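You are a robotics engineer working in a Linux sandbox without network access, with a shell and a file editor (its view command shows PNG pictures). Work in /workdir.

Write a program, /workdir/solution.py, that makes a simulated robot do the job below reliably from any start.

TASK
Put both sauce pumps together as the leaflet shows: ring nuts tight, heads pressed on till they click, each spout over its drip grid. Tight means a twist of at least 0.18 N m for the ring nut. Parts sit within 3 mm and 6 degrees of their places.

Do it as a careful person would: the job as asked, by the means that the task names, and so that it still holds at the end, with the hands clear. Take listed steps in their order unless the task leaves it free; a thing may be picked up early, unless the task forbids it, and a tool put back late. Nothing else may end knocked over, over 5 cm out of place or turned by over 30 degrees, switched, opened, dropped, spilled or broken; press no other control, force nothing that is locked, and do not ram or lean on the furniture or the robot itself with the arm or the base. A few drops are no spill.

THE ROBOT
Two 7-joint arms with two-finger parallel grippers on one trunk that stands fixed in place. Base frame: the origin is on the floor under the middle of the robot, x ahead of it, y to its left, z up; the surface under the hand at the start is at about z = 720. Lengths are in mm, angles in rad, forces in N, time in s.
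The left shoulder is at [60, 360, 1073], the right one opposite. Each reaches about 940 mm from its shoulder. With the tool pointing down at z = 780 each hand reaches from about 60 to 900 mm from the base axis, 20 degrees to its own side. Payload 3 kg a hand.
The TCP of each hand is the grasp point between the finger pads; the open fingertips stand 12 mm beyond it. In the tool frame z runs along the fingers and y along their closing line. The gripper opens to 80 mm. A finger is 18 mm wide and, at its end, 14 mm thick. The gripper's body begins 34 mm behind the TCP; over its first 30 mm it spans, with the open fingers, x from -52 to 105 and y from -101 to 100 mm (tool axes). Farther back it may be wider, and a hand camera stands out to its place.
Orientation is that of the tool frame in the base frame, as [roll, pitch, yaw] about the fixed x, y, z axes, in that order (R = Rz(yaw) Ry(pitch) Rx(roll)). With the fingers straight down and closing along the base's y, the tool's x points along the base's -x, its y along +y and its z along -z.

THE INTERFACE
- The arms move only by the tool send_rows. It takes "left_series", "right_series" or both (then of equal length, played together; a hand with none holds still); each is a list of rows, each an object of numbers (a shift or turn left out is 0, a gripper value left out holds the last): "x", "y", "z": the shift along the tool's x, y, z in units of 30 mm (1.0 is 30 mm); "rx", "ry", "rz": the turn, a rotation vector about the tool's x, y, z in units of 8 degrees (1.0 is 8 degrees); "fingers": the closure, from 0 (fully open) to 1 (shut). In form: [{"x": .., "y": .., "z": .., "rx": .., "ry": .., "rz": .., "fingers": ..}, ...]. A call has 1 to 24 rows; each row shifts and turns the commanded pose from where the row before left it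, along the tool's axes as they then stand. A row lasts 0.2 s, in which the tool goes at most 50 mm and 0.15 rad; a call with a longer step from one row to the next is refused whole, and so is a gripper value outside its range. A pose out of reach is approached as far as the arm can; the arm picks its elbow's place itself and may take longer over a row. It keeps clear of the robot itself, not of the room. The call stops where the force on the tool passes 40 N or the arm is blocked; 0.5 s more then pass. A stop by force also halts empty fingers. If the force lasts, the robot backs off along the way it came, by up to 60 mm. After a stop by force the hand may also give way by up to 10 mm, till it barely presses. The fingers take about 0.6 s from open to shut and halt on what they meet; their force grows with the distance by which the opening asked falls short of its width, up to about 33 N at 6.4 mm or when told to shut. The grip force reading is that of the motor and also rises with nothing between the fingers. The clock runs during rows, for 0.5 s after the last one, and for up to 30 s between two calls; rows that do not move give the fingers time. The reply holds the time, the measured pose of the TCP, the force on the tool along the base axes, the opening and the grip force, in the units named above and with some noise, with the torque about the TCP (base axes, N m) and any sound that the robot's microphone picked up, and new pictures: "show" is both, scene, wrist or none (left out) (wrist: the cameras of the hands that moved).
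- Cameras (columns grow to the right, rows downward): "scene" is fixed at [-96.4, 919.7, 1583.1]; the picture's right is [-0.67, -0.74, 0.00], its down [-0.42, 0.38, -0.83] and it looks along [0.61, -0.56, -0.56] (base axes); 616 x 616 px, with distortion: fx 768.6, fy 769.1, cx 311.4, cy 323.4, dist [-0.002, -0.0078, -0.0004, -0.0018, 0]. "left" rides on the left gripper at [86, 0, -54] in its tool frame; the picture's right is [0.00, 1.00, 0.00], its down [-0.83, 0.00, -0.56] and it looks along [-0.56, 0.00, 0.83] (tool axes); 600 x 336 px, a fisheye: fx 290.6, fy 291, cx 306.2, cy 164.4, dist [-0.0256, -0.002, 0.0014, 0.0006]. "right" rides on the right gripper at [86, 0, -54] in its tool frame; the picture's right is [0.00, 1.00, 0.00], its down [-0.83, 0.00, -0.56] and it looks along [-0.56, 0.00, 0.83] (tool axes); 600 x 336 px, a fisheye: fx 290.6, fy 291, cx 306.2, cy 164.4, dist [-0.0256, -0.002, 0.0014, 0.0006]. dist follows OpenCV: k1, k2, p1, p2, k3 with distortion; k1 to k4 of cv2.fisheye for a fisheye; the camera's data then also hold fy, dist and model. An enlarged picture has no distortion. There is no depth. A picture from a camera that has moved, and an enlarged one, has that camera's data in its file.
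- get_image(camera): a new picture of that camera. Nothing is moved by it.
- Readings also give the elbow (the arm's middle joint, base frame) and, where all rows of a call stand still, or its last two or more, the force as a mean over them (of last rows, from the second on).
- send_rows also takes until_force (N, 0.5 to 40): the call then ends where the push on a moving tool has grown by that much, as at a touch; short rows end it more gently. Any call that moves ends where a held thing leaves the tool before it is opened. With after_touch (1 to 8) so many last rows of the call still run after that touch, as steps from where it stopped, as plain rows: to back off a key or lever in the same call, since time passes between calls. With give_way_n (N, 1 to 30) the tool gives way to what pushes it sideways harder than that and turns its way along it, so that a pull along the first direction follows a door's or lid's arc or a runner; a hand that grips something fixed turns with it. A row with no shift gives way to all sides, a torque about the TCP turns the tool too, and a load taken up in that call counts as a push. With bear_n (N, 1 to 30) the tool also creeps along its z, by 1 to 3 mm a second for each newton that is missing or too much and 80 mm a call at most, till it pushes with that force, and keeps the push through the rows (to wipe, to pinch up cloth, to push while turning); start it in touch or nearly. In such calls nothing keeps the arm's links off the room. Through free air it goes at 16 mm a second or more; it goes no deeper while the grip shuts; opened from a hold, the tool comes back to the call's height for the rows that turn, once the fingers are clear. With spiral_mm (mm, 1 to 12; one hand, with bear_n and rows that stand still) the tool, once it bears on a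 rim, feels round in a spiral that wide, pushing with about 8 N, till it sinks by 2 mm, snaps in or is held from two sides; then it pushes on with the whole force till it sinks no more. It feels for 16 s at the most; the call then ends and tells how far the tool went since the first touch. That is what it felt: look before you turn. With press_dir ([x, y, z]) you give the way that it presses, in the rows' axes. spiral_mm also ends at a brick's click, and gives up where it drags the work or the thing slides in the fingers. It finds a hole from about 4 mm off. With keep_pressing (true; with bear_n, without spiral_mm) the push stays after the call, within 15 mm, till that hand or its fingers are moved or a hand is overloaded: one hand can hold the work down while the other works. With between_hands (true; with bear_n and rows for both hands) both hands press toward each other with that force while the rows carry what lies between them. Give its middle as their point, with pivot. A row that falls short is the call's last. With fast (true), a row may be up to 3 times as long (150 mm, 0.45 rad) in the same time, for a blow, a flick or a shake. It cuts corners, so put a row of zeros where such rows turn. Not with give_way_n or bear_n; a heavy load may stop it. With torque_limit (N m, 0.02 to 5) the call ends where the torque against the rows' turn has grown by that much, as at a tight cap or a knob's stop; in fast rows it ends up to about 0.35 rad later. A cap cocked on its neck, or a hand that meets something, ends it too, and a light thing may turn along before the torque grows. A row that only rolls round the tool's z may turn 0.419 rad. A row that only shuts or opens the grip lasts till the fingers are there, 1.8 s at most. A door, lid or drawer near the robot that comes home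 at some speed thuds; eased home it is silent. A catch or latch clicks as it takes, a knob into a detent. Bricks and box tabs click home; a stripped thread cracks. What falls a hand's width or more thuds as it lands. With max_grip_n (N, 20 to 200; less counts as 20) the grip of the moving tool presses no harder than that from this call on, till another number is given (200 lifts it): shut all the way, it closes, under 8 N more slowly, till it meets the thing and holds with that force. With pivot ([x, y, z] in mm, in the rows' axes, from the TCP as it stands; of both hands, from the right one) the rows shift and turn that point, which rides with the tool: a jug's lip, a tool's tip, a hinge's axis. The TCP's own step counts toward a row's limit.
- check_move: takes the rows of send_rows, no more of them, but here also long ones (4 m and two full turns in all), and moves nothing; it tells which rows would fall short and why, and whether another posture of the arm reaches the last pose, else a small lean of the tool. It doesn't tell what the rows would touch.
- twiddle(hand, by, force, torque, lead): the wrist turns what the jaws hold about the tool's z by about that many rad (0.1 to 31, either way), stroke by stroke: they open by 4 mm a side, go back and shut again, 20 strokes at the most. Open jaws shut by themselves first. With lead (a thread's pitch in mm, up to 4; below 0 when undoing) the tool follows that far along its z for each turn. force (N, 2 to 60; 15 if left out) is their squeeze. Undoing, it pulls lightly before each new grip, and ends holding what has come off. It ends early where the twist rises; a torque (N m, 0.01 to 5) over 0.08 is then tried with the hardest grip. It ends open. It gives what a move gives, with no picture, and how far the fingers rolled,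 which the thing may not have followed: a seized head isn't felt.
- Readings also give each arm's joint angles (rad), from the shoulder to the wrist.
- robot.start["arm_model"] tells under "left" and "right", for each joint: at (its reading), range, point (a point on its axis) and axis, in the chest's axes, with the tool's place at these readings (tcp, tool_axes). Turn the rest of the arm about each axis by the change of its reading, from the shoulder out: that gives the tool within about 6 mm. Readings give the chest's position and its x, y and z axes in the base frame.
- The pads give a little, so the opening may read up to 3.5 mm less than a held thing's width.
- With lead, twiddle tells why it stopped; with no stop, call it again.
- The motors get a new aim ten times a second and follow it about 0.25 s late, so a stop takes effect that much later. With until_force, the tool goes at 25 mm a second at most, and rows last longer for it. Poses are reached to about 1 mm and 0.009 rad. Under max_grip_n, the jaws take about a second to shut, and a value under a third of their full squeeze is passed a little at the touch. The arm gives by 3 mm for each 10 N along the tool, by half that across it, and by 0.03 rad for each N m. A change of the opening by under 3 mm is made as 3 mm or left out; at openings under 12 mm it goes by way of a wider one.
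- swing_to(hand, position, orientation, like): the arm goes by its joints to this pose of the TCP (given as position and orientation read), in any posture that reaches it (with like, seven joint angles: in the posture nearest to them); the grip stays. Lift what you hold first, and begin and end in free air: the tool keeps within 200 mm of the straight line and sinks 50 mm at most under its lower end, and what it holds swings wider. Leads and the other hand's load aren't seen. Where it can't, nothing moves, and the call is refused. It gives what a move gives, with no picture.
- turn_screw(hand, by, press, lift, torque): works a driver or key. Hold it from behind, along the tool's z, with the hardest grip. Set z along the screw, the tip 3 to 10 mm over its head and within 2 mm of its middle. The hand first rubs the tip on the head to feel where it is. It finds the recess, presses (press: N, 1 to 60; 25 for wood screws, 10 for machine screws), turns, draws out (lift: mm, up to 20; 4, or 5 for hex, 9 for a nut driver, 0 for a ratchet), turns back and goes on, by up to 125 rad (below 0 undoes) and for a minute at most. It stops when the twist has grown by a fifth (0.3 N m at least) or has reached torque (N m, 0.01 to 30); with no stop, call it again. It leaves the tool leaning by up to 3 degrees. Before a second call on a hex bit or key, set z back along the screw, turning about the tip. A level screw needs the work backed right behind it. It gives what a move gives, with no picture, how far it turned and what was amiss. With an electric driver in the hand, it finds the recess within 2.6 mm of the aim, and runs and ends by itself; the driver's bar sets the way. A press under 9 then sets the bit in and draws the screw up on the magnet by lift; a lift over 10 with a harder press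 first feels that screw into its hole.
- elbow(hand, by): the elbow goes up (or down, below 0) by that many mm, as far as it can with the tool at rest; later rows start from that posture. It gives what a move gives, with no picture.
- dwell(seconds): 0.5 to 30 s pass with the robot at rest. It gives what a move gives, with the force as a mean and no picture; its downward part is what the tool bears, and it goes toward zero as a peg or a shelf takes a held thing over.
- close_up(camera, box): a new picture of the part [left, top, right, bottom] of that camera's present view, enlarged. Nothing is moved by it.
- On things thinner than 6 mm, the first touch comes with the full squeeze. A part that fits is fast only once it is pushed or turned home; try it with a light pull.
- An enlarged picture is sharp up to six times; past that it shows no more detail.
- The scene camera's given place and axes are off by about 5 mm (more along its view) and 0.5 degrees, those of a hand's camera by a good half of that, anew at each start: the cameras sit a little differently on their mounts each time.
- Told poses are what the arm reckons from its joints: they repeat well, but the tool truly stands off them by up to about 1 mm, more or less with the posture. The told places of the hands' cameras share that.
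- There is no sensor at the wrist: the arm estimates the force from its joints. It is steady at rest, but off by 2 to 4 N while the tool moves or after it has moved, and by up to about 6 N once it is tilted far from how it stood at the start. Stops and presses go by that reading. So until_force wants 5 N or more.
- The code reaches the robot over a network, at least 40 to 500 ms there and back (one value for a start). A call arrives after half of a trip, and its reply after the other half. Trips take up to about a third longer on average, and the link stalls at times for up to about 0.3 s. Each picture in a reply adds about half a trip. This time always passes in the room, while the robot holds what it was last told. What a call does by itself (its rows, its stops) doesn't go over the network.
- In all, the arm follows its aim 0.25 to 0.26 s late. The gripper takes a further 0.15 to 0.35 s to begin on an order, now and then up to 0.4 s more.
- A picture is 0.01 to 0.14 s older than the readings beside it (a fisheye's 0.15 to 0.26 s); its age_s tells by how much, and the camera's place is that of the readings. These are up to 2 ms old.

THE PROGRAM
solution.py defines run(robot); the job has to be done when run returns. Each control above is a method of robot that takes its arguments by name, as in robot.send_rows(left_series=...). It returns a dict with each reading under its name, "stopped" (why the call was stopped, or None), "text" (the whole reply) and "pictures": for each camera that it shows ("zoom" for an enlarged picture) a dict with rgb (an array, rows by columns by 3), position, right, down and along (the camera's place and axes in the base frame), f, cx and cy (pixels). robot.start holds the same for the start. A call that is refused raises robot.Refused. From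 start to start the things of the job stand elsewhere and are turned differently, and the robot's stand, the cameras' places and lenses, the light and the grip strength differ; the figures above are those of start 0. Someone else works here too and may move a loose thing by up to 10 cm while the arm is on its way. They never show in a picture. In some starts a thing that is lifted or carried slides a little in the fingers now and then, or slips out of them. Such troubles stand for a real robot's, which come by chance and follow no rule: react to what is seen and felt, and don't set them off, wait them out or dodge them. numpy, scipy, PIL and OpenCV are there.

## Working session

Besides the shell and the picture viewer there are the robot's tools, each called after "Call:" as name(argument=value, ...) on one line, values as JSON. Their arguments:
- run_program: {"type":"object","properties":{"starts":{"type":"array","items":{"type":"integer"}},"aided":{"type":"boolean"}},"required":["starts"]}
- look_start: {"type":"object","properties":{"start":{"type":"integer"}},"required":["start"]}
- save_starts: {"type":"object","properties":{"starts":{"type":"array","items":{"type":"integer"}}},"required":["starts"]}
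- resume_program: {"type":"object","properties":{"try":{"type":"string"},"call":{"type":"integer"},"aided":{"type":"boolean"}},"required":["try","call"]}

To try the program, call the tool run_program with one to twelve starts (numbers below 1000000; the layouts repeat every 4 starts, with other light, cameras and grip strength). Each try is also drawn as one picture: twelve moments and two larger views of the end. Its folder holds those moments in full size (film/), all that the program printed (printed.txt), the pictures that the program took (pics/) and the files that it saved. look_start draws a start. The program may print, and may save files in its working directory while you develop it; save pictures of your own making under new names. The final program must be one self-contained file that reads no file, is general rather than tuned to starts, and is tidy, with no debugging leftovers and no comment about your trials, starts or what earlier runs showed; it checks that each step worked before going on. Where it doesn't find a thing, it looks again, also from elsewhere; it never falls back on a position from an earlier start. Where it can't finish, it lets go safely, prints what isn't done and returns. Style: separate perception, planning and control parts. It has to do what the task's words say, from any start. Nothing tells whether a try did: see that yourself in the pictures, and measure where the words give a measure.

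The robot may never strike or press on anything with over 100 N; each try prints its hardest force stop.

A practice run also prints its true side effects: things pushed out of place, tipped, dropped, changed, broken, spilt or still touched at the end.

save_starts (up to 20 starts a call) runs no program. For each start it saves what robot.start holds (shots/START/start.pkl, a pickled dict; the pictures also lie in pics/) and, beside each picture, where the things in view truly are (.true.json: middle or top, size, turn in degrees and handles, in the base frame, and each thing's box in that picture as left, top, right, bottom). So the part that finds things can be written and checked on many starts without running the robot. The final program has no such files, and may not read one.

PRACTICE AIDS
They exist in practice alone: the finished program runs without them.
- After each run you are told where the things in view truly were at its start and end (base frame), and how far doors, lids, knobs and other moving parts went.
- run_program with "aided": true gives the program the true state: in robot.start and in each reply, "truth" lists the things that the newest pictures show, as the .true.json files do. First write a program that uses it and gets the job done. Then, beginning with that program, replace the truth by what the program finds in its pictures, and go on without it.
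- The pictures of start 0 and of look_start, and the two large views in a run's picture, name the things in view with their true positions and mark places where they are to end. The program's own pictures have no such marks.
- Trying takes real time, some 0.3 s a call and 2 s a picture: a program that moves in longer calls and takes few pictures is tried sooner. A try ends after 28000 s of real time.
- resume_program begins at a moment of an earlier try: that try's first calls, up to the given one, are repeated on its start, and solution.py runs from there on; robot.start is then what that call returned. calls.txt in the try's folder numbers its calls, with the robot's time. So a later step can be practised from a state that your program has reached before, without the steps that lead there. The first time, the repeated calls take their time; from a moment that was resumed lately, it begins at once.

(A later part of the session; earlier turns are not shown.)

```bash
cd /workdir; cat src/h_job.py; ls runs/046_start80/pics | tail -60 | tr '\n' ' '; wc -l runs/046_start80/calls.txt
```

```text
# ======================================================================================
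# CONTROL 3: fitting a part
# ======================================================================================

TIGHT_TORQUE, STOP_TORQUE = 0.25, 0.38
LEAST_TURN, TEST_TURN, MOST_STROKES = 800, 24, 26


class Fitting:
    """One step of the leaflet on one pump, from fetching the part to checking its place."""

    def __init__(self, bench, pump, step):
        self.bench, self.scene, self.pump, self.step = bench, bench.scene, pump, step
        self.guide, self.fast, self.turned = pump.parts[step.guide], False, 0
        self.hand = self.part = self.transfer = self.spin = self.landing = None

    def carry_out(self):
        if self.step.name in self.pump.parts:
            self.take_hold_again()
        elif not self.bring():
            return self.check()
        self.fasten()
        self.bench.let_go(self.hand, self.part)
        self.check()

    def bring(self):
        """Brings the part to its stop, and returns whether it is still held; it may have fallen the last of the way."""
        self.fetch()
        try:
            self.line_up()
            held = self.insert()
        except Slip:
            if np.linalg.norm((self.part.pose.p - self.place(0, self.guide).p)[:2]) > 15:
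                raise
            held = False
        if not held:
            self.bench.let_go(self.hand, self.part)
            self.part.pose = self.place(self.step.stop, self.guide)
        self.hand.load, self.landing = None, self.part.pose @ self.transfer.grasp
        self.part.pose = self.place(self.step.rest, self.guide)
        self.part.seat = self.pump.seat(self.step, self.step.rest)
        self.pump.parts[self.step.name] = self.part
        return held

    def place(self, height, base):
        return self.pump.pose(self.step, height, base) @ self.spin

    def over(self, height):
        """The tool's pose that has the load on its way in, at that height."""
        return self.hand.holding(self.place(height, self.guide))

    def fetch(self):
        passed = [self.guide] if self.step.guide == "plunger" else []
        goal = Goal(self.pump.pose(self.step, self.step.stop, self.guide), passed)
        self.transfer = self.bench.fetch(self.step.kinds[self.pump.tint], goal)
        self.hand, self.part = self.transfer.hand, self.transfer.part
        self.spin = goal.pose.inverse() @ self.transfer.goal
        self.bench.target, self.fast, self.turned = self.transfer.goal @ self.transfer.grasp, not self.step.fastened, 0

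    def see_guide(self, views, reach):
        """Corrects the guide's place from views, and returns whether they show it."""
        pose, score = refit(self.guide, views, self.scene, reach)
        note("guide", Part(self.guide.kind, pose), views[-1], self.scene.bodies(self.guide), self.guide.pose, score)  #dev
        if score > GOOD_MATCH:
            self.scene.put(self.guide, pose.at_height(self.guide.pose.p[2]))
        return score > GOOD_MATCH

    def line_up(self):
        """Brings the part over its way in, seeing both in the same pictures from ever nearer."""
        hand, mouth, seen, views = self.hand, self.step.mouth, False, []
        self.bench.travel(hand, self.over(mouth + 70))
        for gap in (70, 38, 8):
            hand.trim(self.over(mouth + gap), 1.2 if gap < 70 else 3)
            both = np.vstack([self.part.outline(), self.guide.outline(self.guide.shape.height - 30)])
            view = hand.photograph(None if gap == 70 or self.guide is self.scene.station else both)
            self.bench.check_load(hand, view, 9 if gap == 70 else 6)
            view.screens.append(Body(self.part.shape, self.part.pose))
            views.append(view)
            seen |= self.see_guide(views[-2:], 2 if seen else 6)
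            if gap < 70 and not seen:
                self.scene.forget(self.scene.station)
                raise Setback(f"the {self.guide.kind.name} does not show where it should")
            self.check_room()
        hand.trim(self.over(mouth + 3))

    def check_room(self):
        """Makes sure that the hand can still take the part to its stop, if that has slid in the fingers."""
        slide, passed = self.hand.hold @ self.transfer.grasp, [self.guide] * (self.step.guide == "plunger")
        if slide.distance(Pose()) > 3 or slide.angle(Pose()) > 4:
            if hand_cost(self.hand, self.over(self.step.stop), Relief(self.scene, self.part, *passed)) == np.inf:
                raise Setback(f"the {self.part.kind.name} has slid too far in the fingers")

    def lower(self):
        """Lowers the part, slowly where it may touch, and returns whether it got to its stop."""
        hand, step = self.hand, self.step
        legs = [(step.mouth - 6, 1.0), (step.stop + 5, 3.0)] if step.mouth - step.stop > 12 else []
        legs.append((step.stop - 5 * step.lands, 1.0))
        touched = any(hand.feel(self.over(height), pace)
                      for height, pace in legs if self.over(height).p[2] < hand.pose.p[2])
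        if not touched and hand.pose.p[2] > self.over(step.stop + 1).p[2]:
            touched = hand.feel(self.over(step.stop), 1.0)
        short = hand.pose.p[2] - self.over(step.stop).p[2]
        note("lowered", step.name, touched, "short %.1f" % short, hand.force)  #dev
        return short < (3.5 if step.lands else 2.2)

    def insert(self):
        """Takes the part down, feeling round for the way in if it catches, and returns whether it got to its stop.

        A part that binds well inside is not drawn out again, as it might take the guide with it."""
        if self.lower():
            return True
        self.hand.press(8, spiral_mm=3)
        self.scene.put(self.guide, self.guide.pose.shifted((self.hand.pose.p - self.over(0).p) * [1, 1, 0]))
        arrived = self.lower()
        if not arrived and self.hand.pose.p[2] > self.over(self.step.mouth - 10).p[2]:
            raise Setback(f"the {self.part.kind.name} does not go to its place")
        return arrived

    def take_hold_again(self):
        """Grips the part once more as it was gripped when it landed."""
        self.hand.open(self.transfer.width + 2 * FINGER_PLAY)
        self.bench.travel(self.hand, self.landing.raised(50))
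        self.hand.trim(self.landing.raised(35))
        if self.hand.feel(self.landing.raised(-2), 3.0):
            raise Setback(f"the fingers met something beside the {self.part.kind.name}")

    def fasten(self):
        if self.step.fastened:
            self.hand.shut(self.transfer.width, FULL_GRIP)
        if self.part.kind is NUT:
            self.screw_down()
        elif self.part.kind in HEADS.values():
            self.press_on()

    def screw_down(self):
        """Turns the nut down with a light grip, which slips before the thread is strained.

        Once the nut seems tight, slow turns with the full grip have to bear that out."""
        hand, centre, start, signs = self.hand, self.part.pose.p, self.landing, 0
        hand.press(5, rows=3)
        for stroke in range(MOST_STROKES):
            new_signs = self.twist(centre, TEST_TURN, 1) if signs else self.twist(centre, NUT.stroke, 6)
            signs = signs + new_signs if new_signs and self.turned > LEAST_TURN else 0
            self.fast = signs >= 4
            if self.fast:
                return
            hand.orbit(start.turned(about("z", wrap(hand.pose.yaw - start.yaw)), centre), start, centre, 6)
            if not stroke:
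                start = self.deepest(start)
            hand.trim(start, 0.9)
            hand.shut(self.transfer.width, FULL_GRIP if signs else LIGHT_GRIP)
        raise Setback("the ring nut does not come tight")

    def deepest(self, pose):
        """The pose, lowered till the open hand's palm nearly touches the plunger's stem."""
        self.hand.feel(pose.raised(-6), 0.5)
        note("deepest", self.hand.pose.p[2] - self.scene.height, pose.p[2] - self.scene.height)  #dev
        return pose.at_height(self.hand.pose.p[2] + 0.4)

    def twist(self, centre, turn, pace):
        """Turns the nut on and lets it go. Returns 2 if its torque stopped the hand, 1 if that was high, else 0."""
        hand, start = self.hand, self.hand.aim
        stopped = hand.orbit(start, start.turned(about("z", -turn), centre), centre, pace, torque_limit=STOP_TORQUE)
        self.turned, torque = self.turned + turn, hand.moment[2]
        hand.open(hand.gape)
        note("twist", turn, "%.2f - %.2f" % (torque, hand.moment[2]))  #dev
        return 2 if stopped else int(torque - hand.moment[2] > TIGHT_TORQUE)

    def press_on(self):
        """Turns the spout to the front and presses the head ever harder, till it clicks; else it is taken off again."""
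        hand, error = self.hand, wrap(self.place(0, self.guide).yaw - self.part.pose.yaw)
        if abs(error) > 2:
            hand.move(hand.pose.turned(about("z", error), self.part.pose.p))
        hand.clicked = self.fast
        for force in (12, 18, 24, 30, 30):
            if not hand.clicked:
                hand.press(force, rows=5)
        if not hand.clicked:
            hand.glide([hand.pose.raised(-10)], 0.5)
        note("clicked", hand.clicked, hand.pose.p[2] - self.landing.p[2])  #dev
        hand.press(3, rows=3)
        self.fast = hand.clicked or hand.feel(hand.pose.raised(25), 1.0, force=25)
        if not self.fast:
            self.undo()
            hand.load = self.part
            raise Setback("the head does not click")

    def undo(self):
        """Takes note that the part is not fitted after all."""
        del self.pump.parts[self.step.name]
        self.part.seat = None

    def review(self, view):
        """Whether a view shows the part, and whether at its place, measured from the datum in the same picture."""
        part, known = self.part, self.pump.parts[self.step.datum]
        datum = Part(known.kind, known.pose)
        datum.seat, (datum.pose, score) = known.seat, refit(known, [view], self.scene, 6)
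        note("datum", datum, view, self.scene.bodies(known), known.pose, score)  #dev
        if known is self.scene.station and score > 0.75:
            self.scene.put(known, datum.pose.at_height(known.pose.p[2]))
        if part.kind in (BALL, SPRING):
            seen = score > GOOD_MATCH and (holds_ball if part.kind is BALL else holds_spring)(datum, view)
            return seen, seen
        place = self.place(self.step.rest, datum if score > GOOD_MATCH else known)
        score = find_near(part, place, view, self.scene.bodies())
        note("review", part, view, self.scene.bodies(), place, score)  #dev
        return score > GOOD_MATCH, score > FIRM_MATCH and sits_at(part, place, view)

    def check(self):
        """Looks at the part, from several sides if need be. If it is amiss, the step is set up to be done again."""
        hand, part, datum, sights, found = self.hand, self.part, self.pump.parts[self.step.datum], [], None
        inside = part.kind in (BALL, SPRING)
        for span in (190, 150, 240):
            if inside:
                self.bench.look_at(hand, datum.pose.apply(80 * UP), slant=10 * (part.kind is SPRING), span=span - 40)
            else:
                self.bench.look_at(hand, part.middle, slant=45, span=span + 50 * (datum.kind is STATION), avoid=sights)
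            shown = datum.outline(80) if inside else np.vstack([part.outline(), datum.outline(datum.shape.height - 30)])
            view = hand.photograph(None if datum.kind is STATION else shown)
            seen, right = self.review(view)
            found, part.pose = part.pose if seen else found, self.place(self.step.rest, self.guide)
            if right and self.fast:
                return
            sights.append(unit(part.middle - view.camera.p))
        part.pose = found or part.pose
        if not found or not self.step.fastened:
            self.undo()
        if not found:
            self.scene.forget(part)
        raise Setback(f"the {part.kind.name} is not seen at its place")


# ======================================================================================
# THE JOB
# ======================================================================================

ATTEMPTS = 10


class Job:
    """The leaflet's steps in their order, each on both pumps."""

    def __init__(self, robot):
        self.bench, self.pumps = Bench(robot), []

    def find_pumps(self):
        views, scene = self.bench.survey(), self.bench.scene
        if scene.station is None:
            raise Setback("the sauce station is nowhere to be seen")
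        self.pumps = [Pump(scene.station, side, scene.label_tint(views, side)) for side in (1, -1)]

    def persist(self, fitting):
        """Carries a step out, taking it up anew after each setback, and returns whether it is done."""
        self.bench.scene.mishaps = []
        for attempt in range(ATTEMPTS):
            try:
                if attempt:
                    self.bench.free_hands()
                    self.bench.seek(SURVEY_TURNS[(attempt - 1) % len(SURVEY_TURNS)])
                fitting.carry_out()
                return True
            except Setback as setback:
                note("SETBACK", setback)  #dev
                if self.bench.target and not isinstance(setback, Slip):
                    self.bench.scene.mishaps.append(self.bench.target)
                print(f"{fitting.step.name} of the {fitting.pump.tint} pump: {setback}")
        self.bench.free_hands()
        return False

    def work(self):
        """Takes each pump as far as it will go."""
        if not self.pumps:  #dev
            self.find_pumps()  #dev
        self.find_pumps()  #final
        for step, pump in itertools.product(LEAFLET, self.pumps):
            checkpoint(self) if pump.to_do[:1] == [step] else 0  #dev
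            if pump.to_do[:1] == [step] and self.persist(Fitting(self.bench, pump, step)):
                pump.to_do.remove(step)
        checkpoint(self)  #dev

    def withdraw(self):
        """Lets go of everything and takes the hands clear."""
        if any(pump.to_do for pump in self.pumps):
            self.bench.free_hands()
        for hand in self.bench.hands:
            self.bench.park(hand)

    def report(self):
        left = [f"{step.name} of the {pump.tint} pump" for pump in self.pumps for step in pump.to_do]
        if left or not self.pumps:
            return "Not done: " + (", ".join(left) or "everything") + "."
        return "Both pumps are put together."


def run(robot):
    job = Job(robot)
    for phase in (job.work, job.withdraw):
        try:
            phase()
        except Setback as setback:
            print(f"Stopped: {setback}.")
    print(job.report())
873_zoom.json 873_zoom.png 877_zoom.json 877_zoom.png 888_zoom.json 888_zoom.png 891_zoom.json 891_zoom.png 896_zoom.json 896_zoom.png 900_zoom.json 900_zoom.png 906_zoom.json 906_zoom.png 911_zoom.json 911_zoom.png 917_zoom.json 917_zoom.png 923_zoom.json 923_zoom.png 926_zoom.json 926_zoom.png 929_zoom.json 929_zoom.png 934_zoom.json 934_zoom.png 938_zoom.json 938_zoom.png 942_zoom.json 942_zoom.png 945_zoom.json 945_zoom.png 949_zoom.json 949_zoom.png 953_zoom.json 953_zoom.png 958_zoom.json 958_zoom.png 962_zoom.json 962_zoom.png 966_zoom.json 966_zoom.png 971_zoom.json 971_zoom.png 976_zoom.json 976_zoom.png 979_zoom.json 979_zoom.png 982_zoom.json 982_zoom.png 985_zoom.json 985_zoom.png 988_zoom.json 988_zoom.png 992_zoom.json 992_zoom.png 995_zoom.json 995_zoom.png 998_zoom.json 998_zoom.png 1183 runs/046_start80/calls.txt
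```

```bash
cd /workdir; cat dev/mz.py; cat dev/env.py; cat dev/t52.py; cat dev/build.py; cut -c1-170 runs/046_start80/calls.txt | sed -n '815,900p' | awk '{print substr($0,1,110)}'
```

```text
# mz.py RUN size cols first_call last_call : montage of a final build's zoom pictures
import sys,glob,os,cv2,numpy as np
d=glob.glob(f'/workdir/runs/{sys.argv[1]}*')[0]; size,cols,a,b=map(int,sys.argv[2:6])
calls=[l.split() for l in open(d+'/calls.txt') if 'close_up' in l]
pics=sorted(glob.glob(d+'/pics/*_zoom.png'),key=lambda f:int(os.path.basename(f).split('_')[0]))
ims=[]
for c,f in zip(calls,pics):
    if a<=int(c[0])<=b:
        im=cv2.resize(cv2.imread(f),(size,size),interpolation=cv2.INTER_AREA); cv2.putText(im,f'{c[0]} {c[1]}s',(4,16),0,.55,(0,255,255),2); ims.append(im)
ims+=[ims[0]*0]*(-len(ims)%cols)
cv2.imwrite('/workdir/dev/m.png',np.vstack([np.hstack(ims[i:i+cols]) for i in range(0,len(ims),cols)])); print(len(calls),len(pics))
import glob,pickle,json,time,sys
for _f in sorted(glob.glob('/workdir/src/[a-y]_*.py')): exec(compile(open(_f).read(),_f,'exec'))
from mont import montage
np.set_printoptions(precision=2,suppress=True,linewidth=170)
def draw(view,bodies,others=(),scale=1,color=(0,255,0)):
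    im=cv2.resize(view.rgb[...,::-1].copy(),None,fx=scale,fy=scale,interpolation=cv2.INTER_CUBIC)
    for b in bodies:
        P,T,w=view.edges(b,others,5/view.scale(b.middle))
        for u in view.project(P):
            u=(u+.5)*scale-.5; cv2.circle(im,(int(u[0]*16),int(u[1]*16)),10,color,-1,cv2.LINE_AA,4)
    return im
def truth(s): return json.load(open(glob.glob(f'/workdir/shots/{s}/pics/*scene*.true.json')[0]))['things']
def survey_views(s):
    mounts={'left':Pose(),'right':Pose()}; V=[]
    for n in (4,8,11,15,18,21,25,28,31):
        d=pickle.load(open(f'/workdir/runs/010_start{s}/v{n:03d}.pkl','rb')); h=d['cam']; st=d['state']
        tp=Pose(st[h+'_position'],Rotation.from_euler('xyz',st[h+'_orientation']).as_matrix())
        s0=pickle.load(open(f'/workdir/shots/{s}/start.pkl','rb')); lens=Pose(s0[h+'_position'],Rotation.from_euler('xyz',s0[h+'_orientation']).as_matrix()).local(s0['pictures'][h]['position'])
        tp=tp.shifted(d['pic']['position']-tp.apply(lens)); V.append(View(d['pic'],tp,80,mounts[h]))
    return V,mounts

KINDS={k.name:k for k in [STATION]+[k for k,_ in INVENTORY]}

def layout(i):
    P,g=pickle.load(open(f'/workdir/dev/lay{i}.pkl','rb')); sc=Scene(); P=[Part(KINDS[n],Pose(p,R)) for n,p,R in P]; sc.station,sc.parts,sc.ground=P[0],P[1:],g; return sc

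exec(open('/workdir/dev/tail.py').read().split('def checkpoint')[0].replace('isinstance(o, Spy)','False'))
def note(*a): pass
def case(run,name):
    d=_Unpick(open(glob.glob(f'/workdir/runs/{run}*/{name}*.pkl')[0],'rb')).load(); v=d['view']; pic=v['picture']; pic['rgb']=cv2.imread(v['file'])[...,::-1].copy()
    d['view']=View(pic,v['tool'],v['opening'],v['mount']); return d
def job_at(run,n): return _Unpick(open(glob.glob(f'/workdir/runs/{run}*/job{n:04d}.pkl')[0],'rb')).load()
def survey_of(run,k=0):
    raw=_Unpick(open(sorted(glob.glob(f'/workdir/runs/{run}*/survey*.pkl'))[k],'rb')).load(); mounts={}; V=[]
    for pic,tool,opening,mid in raw:
        pic=dict(pic); pic['rgb']=cv2.imread(pic['file'])[...,::-1].copy(); V.append(View(pic,tool,opening,mounts.setdefault(mid,Pose())))
    return V,list(mounts.values())
def errors(scene,lay):
    out=[]
    for t in truth(lay):
        c=np.array(t['centre'])[:2]; P=[p for p in [scene.station]+scene.parts if p.kind.name.split()[-1]==t['name'].split()[-1] and 'head' not in p.kind.name]
        if P:
            e=min((p.pose.p[:2]-c for p in P),key=np.linalg.norm); out.append((t['name'],e))
    return out
def full_views(run,calls,job):
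    """views of whole-frame pictures rebuilt from the saved camera data"""
    d=glob.glob(f'/workdir/runs/{run}*')[0]; V=[]
    for n,side in calls:
        if os.path.exists(f'{d}/v{n:04d}.pkl'):
            v=_Unpick(open(f'{d}/v{n:04d}.pkl','rb')).load(); pic=v['picture']; pic['rgb']=cv2.imread(v['file'])[...,::-1].copy(); V.append(View(pic,v['tool'],v['opening'],v['mount'])); continue
        hand=job.bench.hands[side=='l']
        k=sorted(glob.glob(d+'/p*_zoom.jpg')).index(f'{d}/p{n:04d}_zoom.jpg'); pic=json.load(open(sorted(glob.glob(d+'/pics/*_zoom.json'),key=lambda f:int(os.path.basename(f).split('_')[0]))[k])); pic['rgb']=cv2.imread(f'{d}/p{n:04d}_zoom.jpg')[...,::-1].copy()
        raw=[r for r in _Unpick(open(sorted(glob.glob(d+'/survey*.pkl'))[0],'rb')).load()][0 if side=='r' else -1]
        rel=raw[1].R.T@camera_pose(raw[0]).R; cam=camera_pose(pic); R=cam.R@rel.T
        told=raw[1].local(raw[0]['position'])
        V.append(View(pic,Pose(cam.p-R@told,R),60,hand.mount))
    return V
from env import *
class H:
    def __init__(s,st,side): s.arm=Arm(st,side); s.side=side
L=int(sys.argv[1])
sc=layout(L); st=pickle.load(open(f'/workdir/shots/{L}/start.pkl','rb')); hands=[H(st,'right'),H(st,'left')]
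sc.parts=[p for p in sc.parts if p.kind not in (LID,GRID)]
def tl(R): return np.degrees(np.arctan2(-R[2,0],-R[2,2]))
pump=Pump(sc.station,1,'red'); goal=Goal(pump.pose(LEAFLET[2],36,sc.station),[])
for part in sc.loose(BARREL):
    keep=part.pose; sh=min((h.arm.shoulder for h in hands),key=lambda s:np.linalg.norm(s-keep.p)); print(keep.p.round(),np.linalg.norm((keep.p-sh)[:2]).round())
    for yaw in range(0,360,30):
        part.pose=Pose(keep.p+about('z',yaw)@[60,0,0],about('z',yaw))@BARREL.stances[1]; t=time.time()
        if any(overlap(part,o) for o in sc.bodies(part)): continue
        r=plan_move(hands,sc,part,goal)
        print(' ',yaw,np.linalg.norm((part.middle-sh)[:2]).round(),'route %.1f'%route_cost(r),[T.way+' '+T.part.kind.name[-6:] for T in r] if route_cost(r)<1e9 else '','%.1fs'%(time.time()-t))
    part.pose=keep
import glob,sys,re
# build.py | build.py final | build.py + extra.py | build.py RUN CALL [extra.py]
src=''.join(open(f).read() for f in sorted(glob.glob('/workdir/src/[a-y]_*.py')))
a=sys.argv[1:]
if a[:1]==['final']:
    src=''.join(l for l in src.splitlines(True) if not l.rstrip().endswith('#dev')).replace('  #final','')
else:
    src=''.join(l for l in src.splitlines(True) if not l.rstrip().endswith('#final'))
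    res=None; extra=open(a[-1]).read() if a and a[-1].endswith('.py') else ''
    if a and a[0]!='+':
        res=glob.glob(f'/workdir/runs/{a[0]}*/job{int(a[1]):04d}.pkl')[0]
    src+=open('/workdir/dev/tail.py').read()+extra+f'\nRESUME={res!r}\nRESUME_CODE={"experiment(job)" if "def experiment" in extra else None!r}\n'
open('/workdir/solution.py','w').write(src); compile(src,'s','exec'); print(len(src.splitlines()),'lines')
815 1159.1 s close_up
816 1160.2 s send_rows
817 1161.0 s send_rows
818 1161.8 s send_rows
819 1161.9 s close_up
820 1163.0 s send_rows
821 1165.7 s send_rows
822 1168.1 s send_rows
823 1170.8 s send_rows
824 1172.0 s send_rows
825 1172.9 s send_rows
826 1175.0 s send_rows
827 1176.6 s send_rows
828 1177.4 s send_rows
829 1177.5 s close_up
830 1182.1 s send_rows
831 1183.0 s send_rows
832 1183.1 s close_up
833 1185.5 s swing_to
834 1186.5 s send_rows
835 1187.3 s send_rows
836 1188.1 s send_rows
837 1188.2 s close_up
838 1194.5 s send_rows
839 1195.7 s send_rows
840 1196.5 s send_rows
841 1196.6 s close_up
842 1197.9 s send_rows
843 1199.6 s swing_to
844 1200.7 s send_rows
845 1201.5 s send_rows
846 1202.3 s send_rows
847 1202.4 s close_up
848 1206.7 s send_rows
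849 1209.1 s swing_to
850 1210.1 s send_rows
851 1210.9 s send_rows
852 1211.0 s close_up
853 1216.6 s send_rows
854 1219.3 s swing_to
855 1220.5 s send_rows
856 1221.4 s send_rows
857 1222.2 s send_rows
858 1222.3 s close_up
859 1229.3 s send_rows
860 1232.2 s swing_to
861 1234.7 s swing_to
862 1235.5 s send_rows
863 1235.7 s close_up
864 1237.8 s send_rows
865 1238.6 s send_rows
866 1238.7 s close_up
867 1241.2 s swing_to
868 1242.0 s send_rows
869 1242.1 s close_up
870 1244.5 s swing_to
871 1247.4 s swing_to
872 1249.0 s send_rows
873 1249.8 s send_rows
874 1249.9 s close_up
875 1252.2 s swing_to
876 1253.0 s send_rows
877 1253.8 s send_rows
878 1253.9 s close_up
879 1256.6 s send_rows
880 1257.4 s send_rows
881 1258.2 s send_rows
882 1258.3 s close_up
883 1261.0 s send_rows
884 1261.8 s send_rows
885 1261.9 s close_up
886 1264.4 s send_rows
887 1265.2 s send_rows
888 1266.0 s send_rows
889 1266.1 s close_up
890 1268.2 s send_rows
891 1269.1 s send_rows
892 1269.9 s send_rows
893 1270.0 s close_up
894 1277.9 s swing_to
895 1280.8 s swing_to
896 1281.6 s send_rows
897 1282.4 s send_rows
898 1282.5 s close_up
899 1284.6 s send_rows
900 1285.4 s send_rows
```

```bash
cd /workdir; python3 dev/mz.py 046_start80 260 6 760 945
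```

```text
203 203
```

View /workdir/dev/m.png

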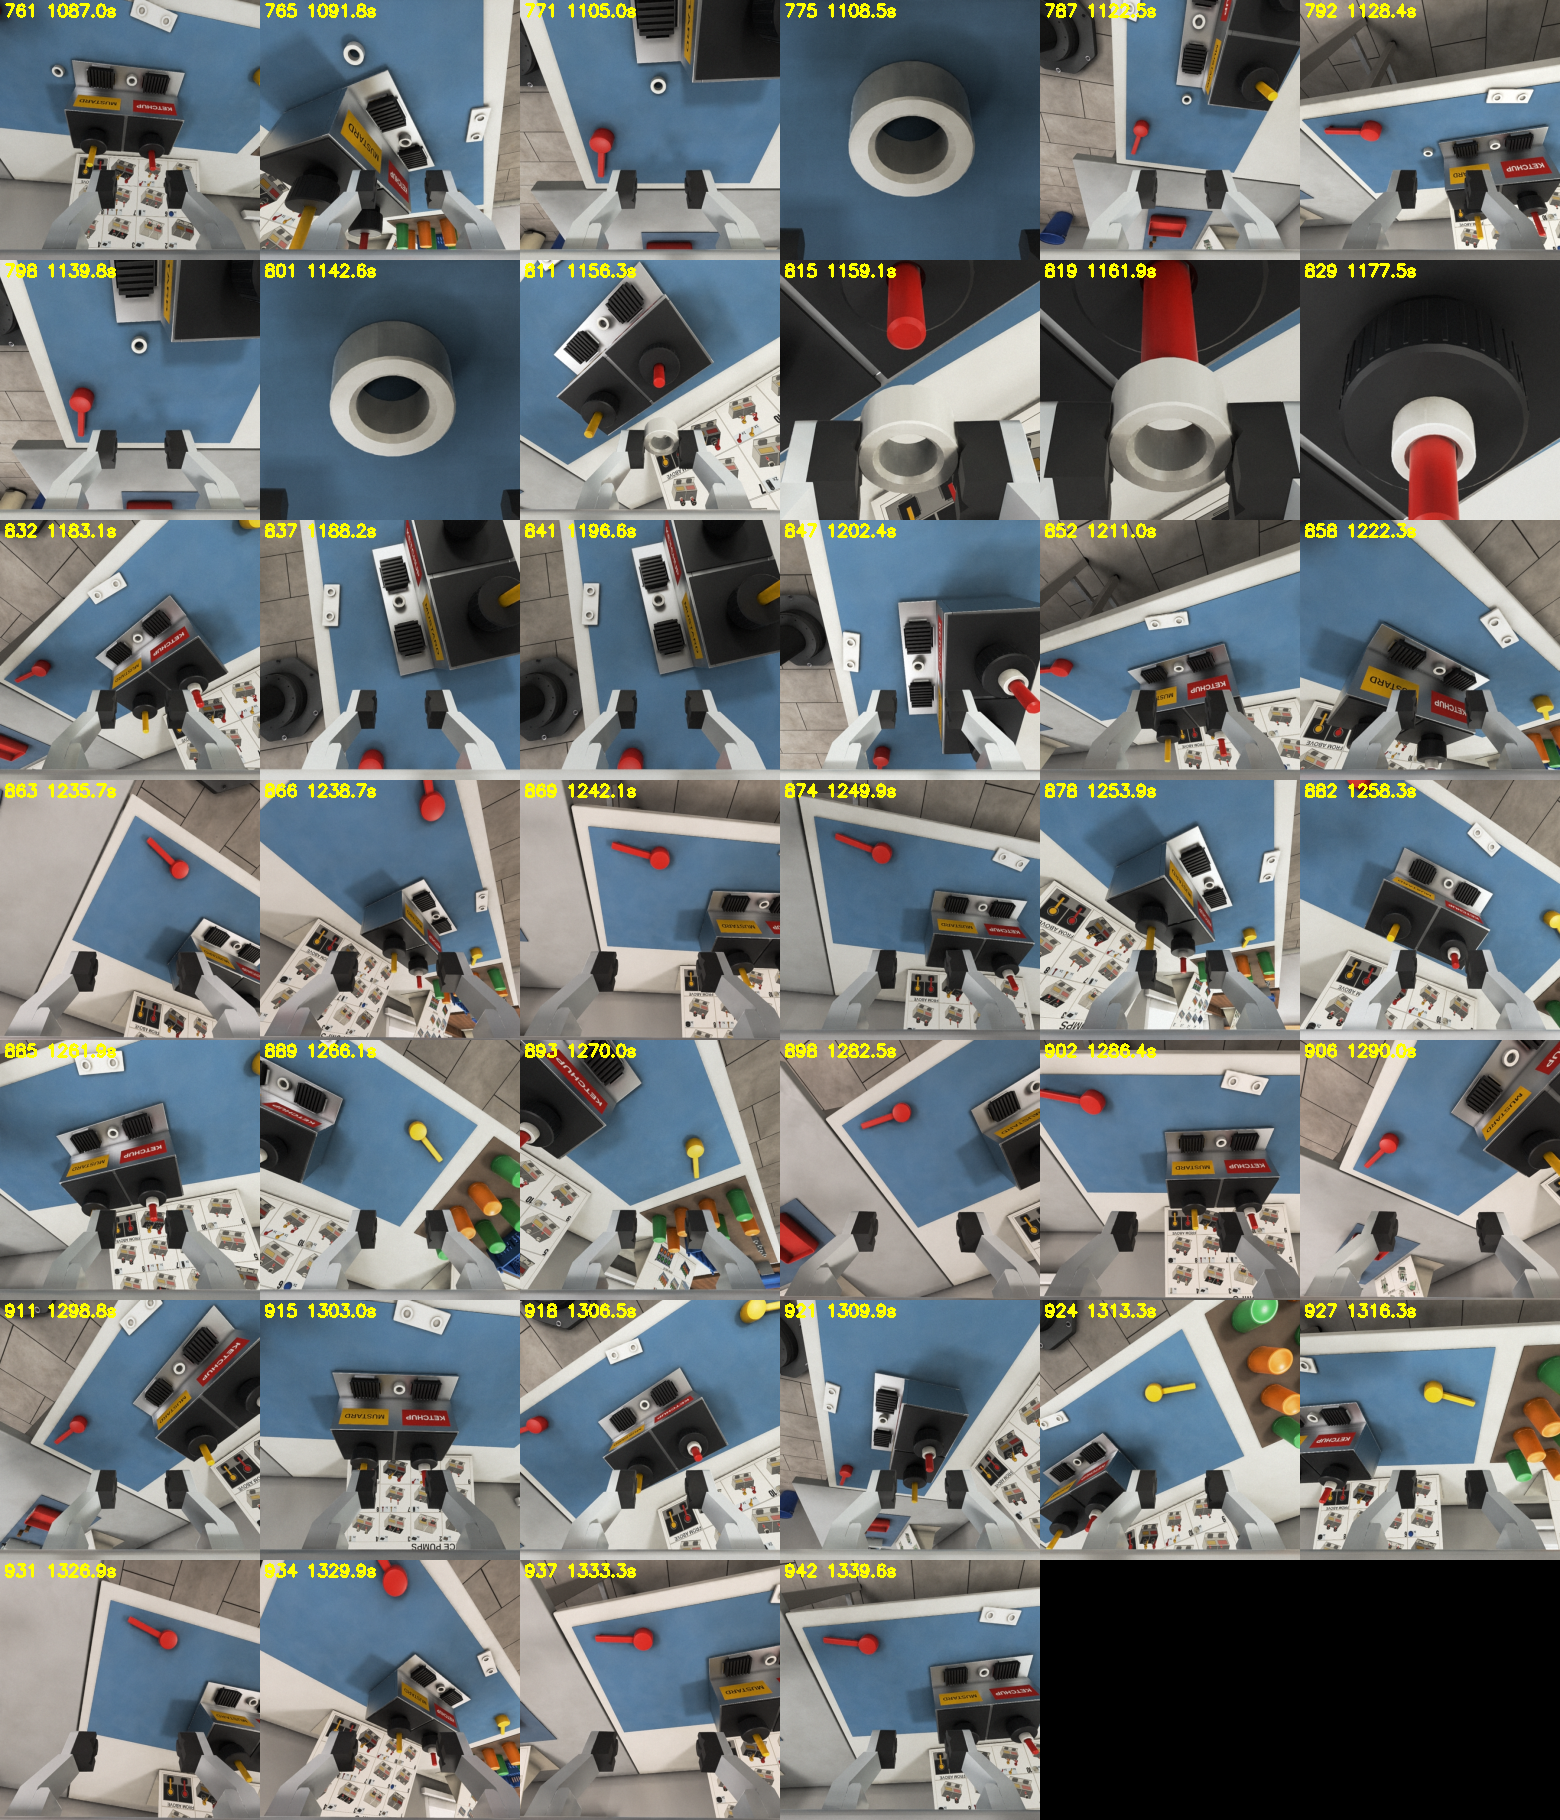

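```bash
cd /workdir; sed -n '728,762p' runs/046_start80/calls.txt | tr '\n' ';'; python3 dev/mz.py 046_start80 300 5 715 762; ls runs/046_start80/pics | head -5; cat dev/tail.py
```

```text
728 1043.3 s send_rows;729 1044.8 s send_rows;730 1047.4 s send_rows;731 1048.6 s send_rows;732 1050.8 s send_rows;733 1051.7 s send_rows;734 1053.4 s send_rows;735 1054.6 s send_rows;736 1055.8 s send_rows;737 1056.7 s send_rows;738 1058.0 s send_rows;739 1058.9 s send_rows;740 1059.7 s send_rows;741 1059.8 s close_up;742 1064.5 s send_rows;743 1066.1 s send_rows;744 1066.9 s send_rows;745 1067.0 s close_up;746 1068.4 s send_rows;747 1070.1 s send_rows;748 1070.9 s send_rows;749 1071.8 s send_rows;750 1071.9 s close_up;751 1072.8 s send_rows;752 1074.4 s send_rows;753 1076.4 s send_rows;754 1077.2 s send_rows;755 1081.2 s send_rows;756 1082.6 s send_rows;757 1083.5 s send_rows;758 1085.2 s send_rows;759 1086.1 s send_rows;760 1086.9 s send_rows;761 1087.0 s close_up;762 1089.7 s swing_to;203 203
000_left.json
000_left.png
000_right.json
000_right.png
000_scene.json


# ---------------- development harness ----------------
import os, pickle, time, traceback, copyreg, sys
np.set_printoptions(precision=2, suppress=True, linewidth=200)
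DEV = dict(n=0, t=0.0, pic=0, base=0)
_KINDS = {k.name: k for k in [STATION] + [k for k, _ in INVENTORY]}
_LOG = None


def log(*a):
    global _LOG
    _LOG = _LOG or open('log.txt', 'a', buffering=1)
    print(f"[{DEV['n']}|{DEV['t']:.0f}]", *a, file=_LOG)


def _draw(view, body, others, before):
    im = view.rgb[..., ::-1].copy()
    for pose, col in ((body.pose, (0, 255, 0)),):
        b = Body(body.shape, pose)
        P, T, w = view.edges(b, [o for o in others if o is not body], 7 / view.scale(b.middle))
        for u in view.project(P):
            cv2.circle(im, (int(u[0] * 16), int(u[1] * 16)), 12, col, -1, cv2.LINE_AA, 4)
    return im


def note(what, *a):
    if what == 'route':
        for T in a[0]:
            p, q = T.part.pose @ T.grasp, T.goal @ T.grasp
            log('  route', T.part.kind.name, T.way, T.hand.side, 'cost %.1f tilt %.0f yaw %.0f->%.0f' % (T.cost, np.degrees(np.arcsin(np.clip(-T.grasp.R[2, 0], -1, 1))), wrap(p.yaw + 180), wrap(q.yaw + 180)), 'to', T.goal.p.round())
    elif what == 'survey':
        log('* survey', *a[:2])
        with open(f"survey{DEV['n']:04d}.pkl", 'wb') as f:
            _Pick(f).dump([v.raw for v in a[2]])
    elif len(a) >= 5 and isinstance(a[1], View):
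        body, view, others, before, score = a[:5]
        DEV['pic'] += 1
        name = f"o{DEV['n']:04d}_{DEV['pic'] % 10}"
        cv2.imwrite(name + '.jpg', _draw(view, body, others, before), [1, 92])
        d = body.pose.p - before.p
        r = np.degrees(rotation_vector(body.pose.R @ before.R.T))
        log(f'* {what} {body.kind.name} {score:.2f} at', body.pose.p.round(1), 'moved', d.round(1), 'turned', r.round(1), 'lean %.1f' % body.pose.lean, name, *a[5:])
        with open(name + '.pkl', 'wb') as f:
            _Pick(f).dump(dict(body=body, before=before, others=list(others), view=_slim(view)))
    else:
        log('*', what, *a)


def _slim(view):
    c = view.tool @ view.lens
    return dict(picture=dict(jpg=cv2.imencode('.png', view.rgb)[1] if False else None, position=c.p, right=c.R[:, 0], down=c.R[:, 1], along=c.R[:, 2], f=view.focal, cx=view.centre[0], cy=view.centre[1]),
                file=getattr(view, 'file', None), tool=view.tool, opening=view.screens[0].shape.solids[0].high[1] * -2, mount=view.mount)


_view_init = View.__init__


def _init(self, picture, *a):
    _view_init(self, picture, *a)
    self.file = picture.get('file')
    self.raw = ({k: v for k, v in picture.items() if k != 'rgb'}, a[0], a[1], 'left' if a[0].p[1] > -999 and a[2] is DEV.get('left_mount') else id(a[2]))


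View.__init__ = _init


_photograph = Hand.photograph


def _photo(self, *a):
    view = _photograph(self, *a)
    with open(f"v{DEV['n']:04d}.pkl", 'wb') as f:
        _Pick(f).dump(_slim(view))
    return view


Hand.photograph = _photo


class _Pick(pickle.Pickler):
    def persistent_id(self, o):
        if isinstance(o, Kind): return ('kind', o.name)
        if isinstance(o, Step): return ('step', LEAFLET.index(o))
        if isinstance(o, Spy): return ('robot', 0)
        if isinstance(o, Shape):
            for k in _KINDS.values():
                if k.shape is o: return ('shape', k.name)
        if isinstance(o, type) and globals().get(o.__name__) is o and o.__module__ == Pose.__module__: return ('class', o.__name__)
        return None


class _Unpick(pickle.Unpickler):
    def persistent_load(self, i):
        return {'step': lambda: LEAFLET[i[1]], 'kind': lambda: _KINDS[i[1]], 'shape': lambda: _KINDS[i[1]].shape, 'robot': lambda: DEV.get('robot'), 'class': lambda: globals()[i[1]]}[i[0]]()


def checkpoint(job, tag=''):
    with open(f"job{DEV['n']:04d}.pkl", 'wb') as f:
        _Pick(f).dump(job)
    log('==== checkpoint', 18 - sum(len(p.to_do) for p in job.pumps), tag, 'call', DEV['n'], 'real %.0f cpu %.0f' % (time.time() - DEV['t0'], time.process_time()))


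class Spy:
    def __init__(self, robot):
        self.r, self.start, self.Refused = robot, robot.start, robot.Refused

    def __getattr__(self, name):
        def call(**k):
            try:
                r = getattr(self.r, name)(**k)
            except self.r.Refused as e:
                log('REFUSED', name, e); raise
            DEV['n'] += 1
            DEV['t'] = r.get('time', DEV['t'])
            for key, pic in (r.get('pictures') or {}).items():
                pic['file'] = os.path.abspath(f"p{DEV['n']:04d}_{key}.jpg")
                cv2.imwrite(pic['file'], np.asarray(pic['rgb'])[..., ::-1], [1, 97])
            h = k.get('hand') or ('left' if 'left_series' in k else 'right' if 'right_series' in k else None)
            if h:
                rows = k.get(h + '_series', [])
                opts = {a: b for a, b in k.items() if a not in ('hand', 'position', 'orientation', 'like', h + '_series')}
                if rows and 'fingers' in rows[-1]: opts['fingers'] = round(rows[-1]['fingers'], 2)
                extra = ' | '.join(l for l in r['text'].split('\n') if l and not l.startswith(('time', 'left_', 'right_', 'chest', 'stopped', 'hardest')) and 'joints allow' not in l)
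                if rows != [{}] or extra or r['stopped']:
                    log(name[:5], h[0], len(rows), opts or '', np.array(r[h + '_position']), 'F', np.array(r[h + '_contact_force']), 'M', np.array(r[h + '_moment']), 'w', r[h + '_grip_width'],
                        'STOP:' + r['stopped'] if r['stopped'] else '', extra, np.array(r[h + '_joint angles']).round(1) if name == 'swing_to' or len(rows) > 8 and not opts else '')
            return r
        return call


_run = run


def run(robot):
    DEV['t0'] = time.time()
    spy = DEV['robot'] = Spy(robot)
    try:
        if RESUME:
            with open(RESUME, 'rb') as f:
                job = _Unpick(f).load()
            DEV['n'] = int(RESUME[-8:-4])
            if hasattr(job, 'done'):
                for k, p in enumerate(job.pumps): p.to_do = LEAFLET[(job.done + 1 - k) // 2:]
                for h in job.bench.hands: h.slipped = False
                for p in job.bench.scene.bodies(): p.pose.R = Rotation.from_matrix(p.pose.R).as_matrix()
                del job.done
            exec(RESUME_CODE or 'job.work()', globals(), dict(job=job))
        else:
            _run(spy)
    except Exception:
        log(traceback.format_exc()); print(traceback.format_exc()[-600:])
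    log('END real %.0f cpu %.0f' % (time.time() - DEV['t0'], time.process_time()))
    print('\n' * 1200)
```

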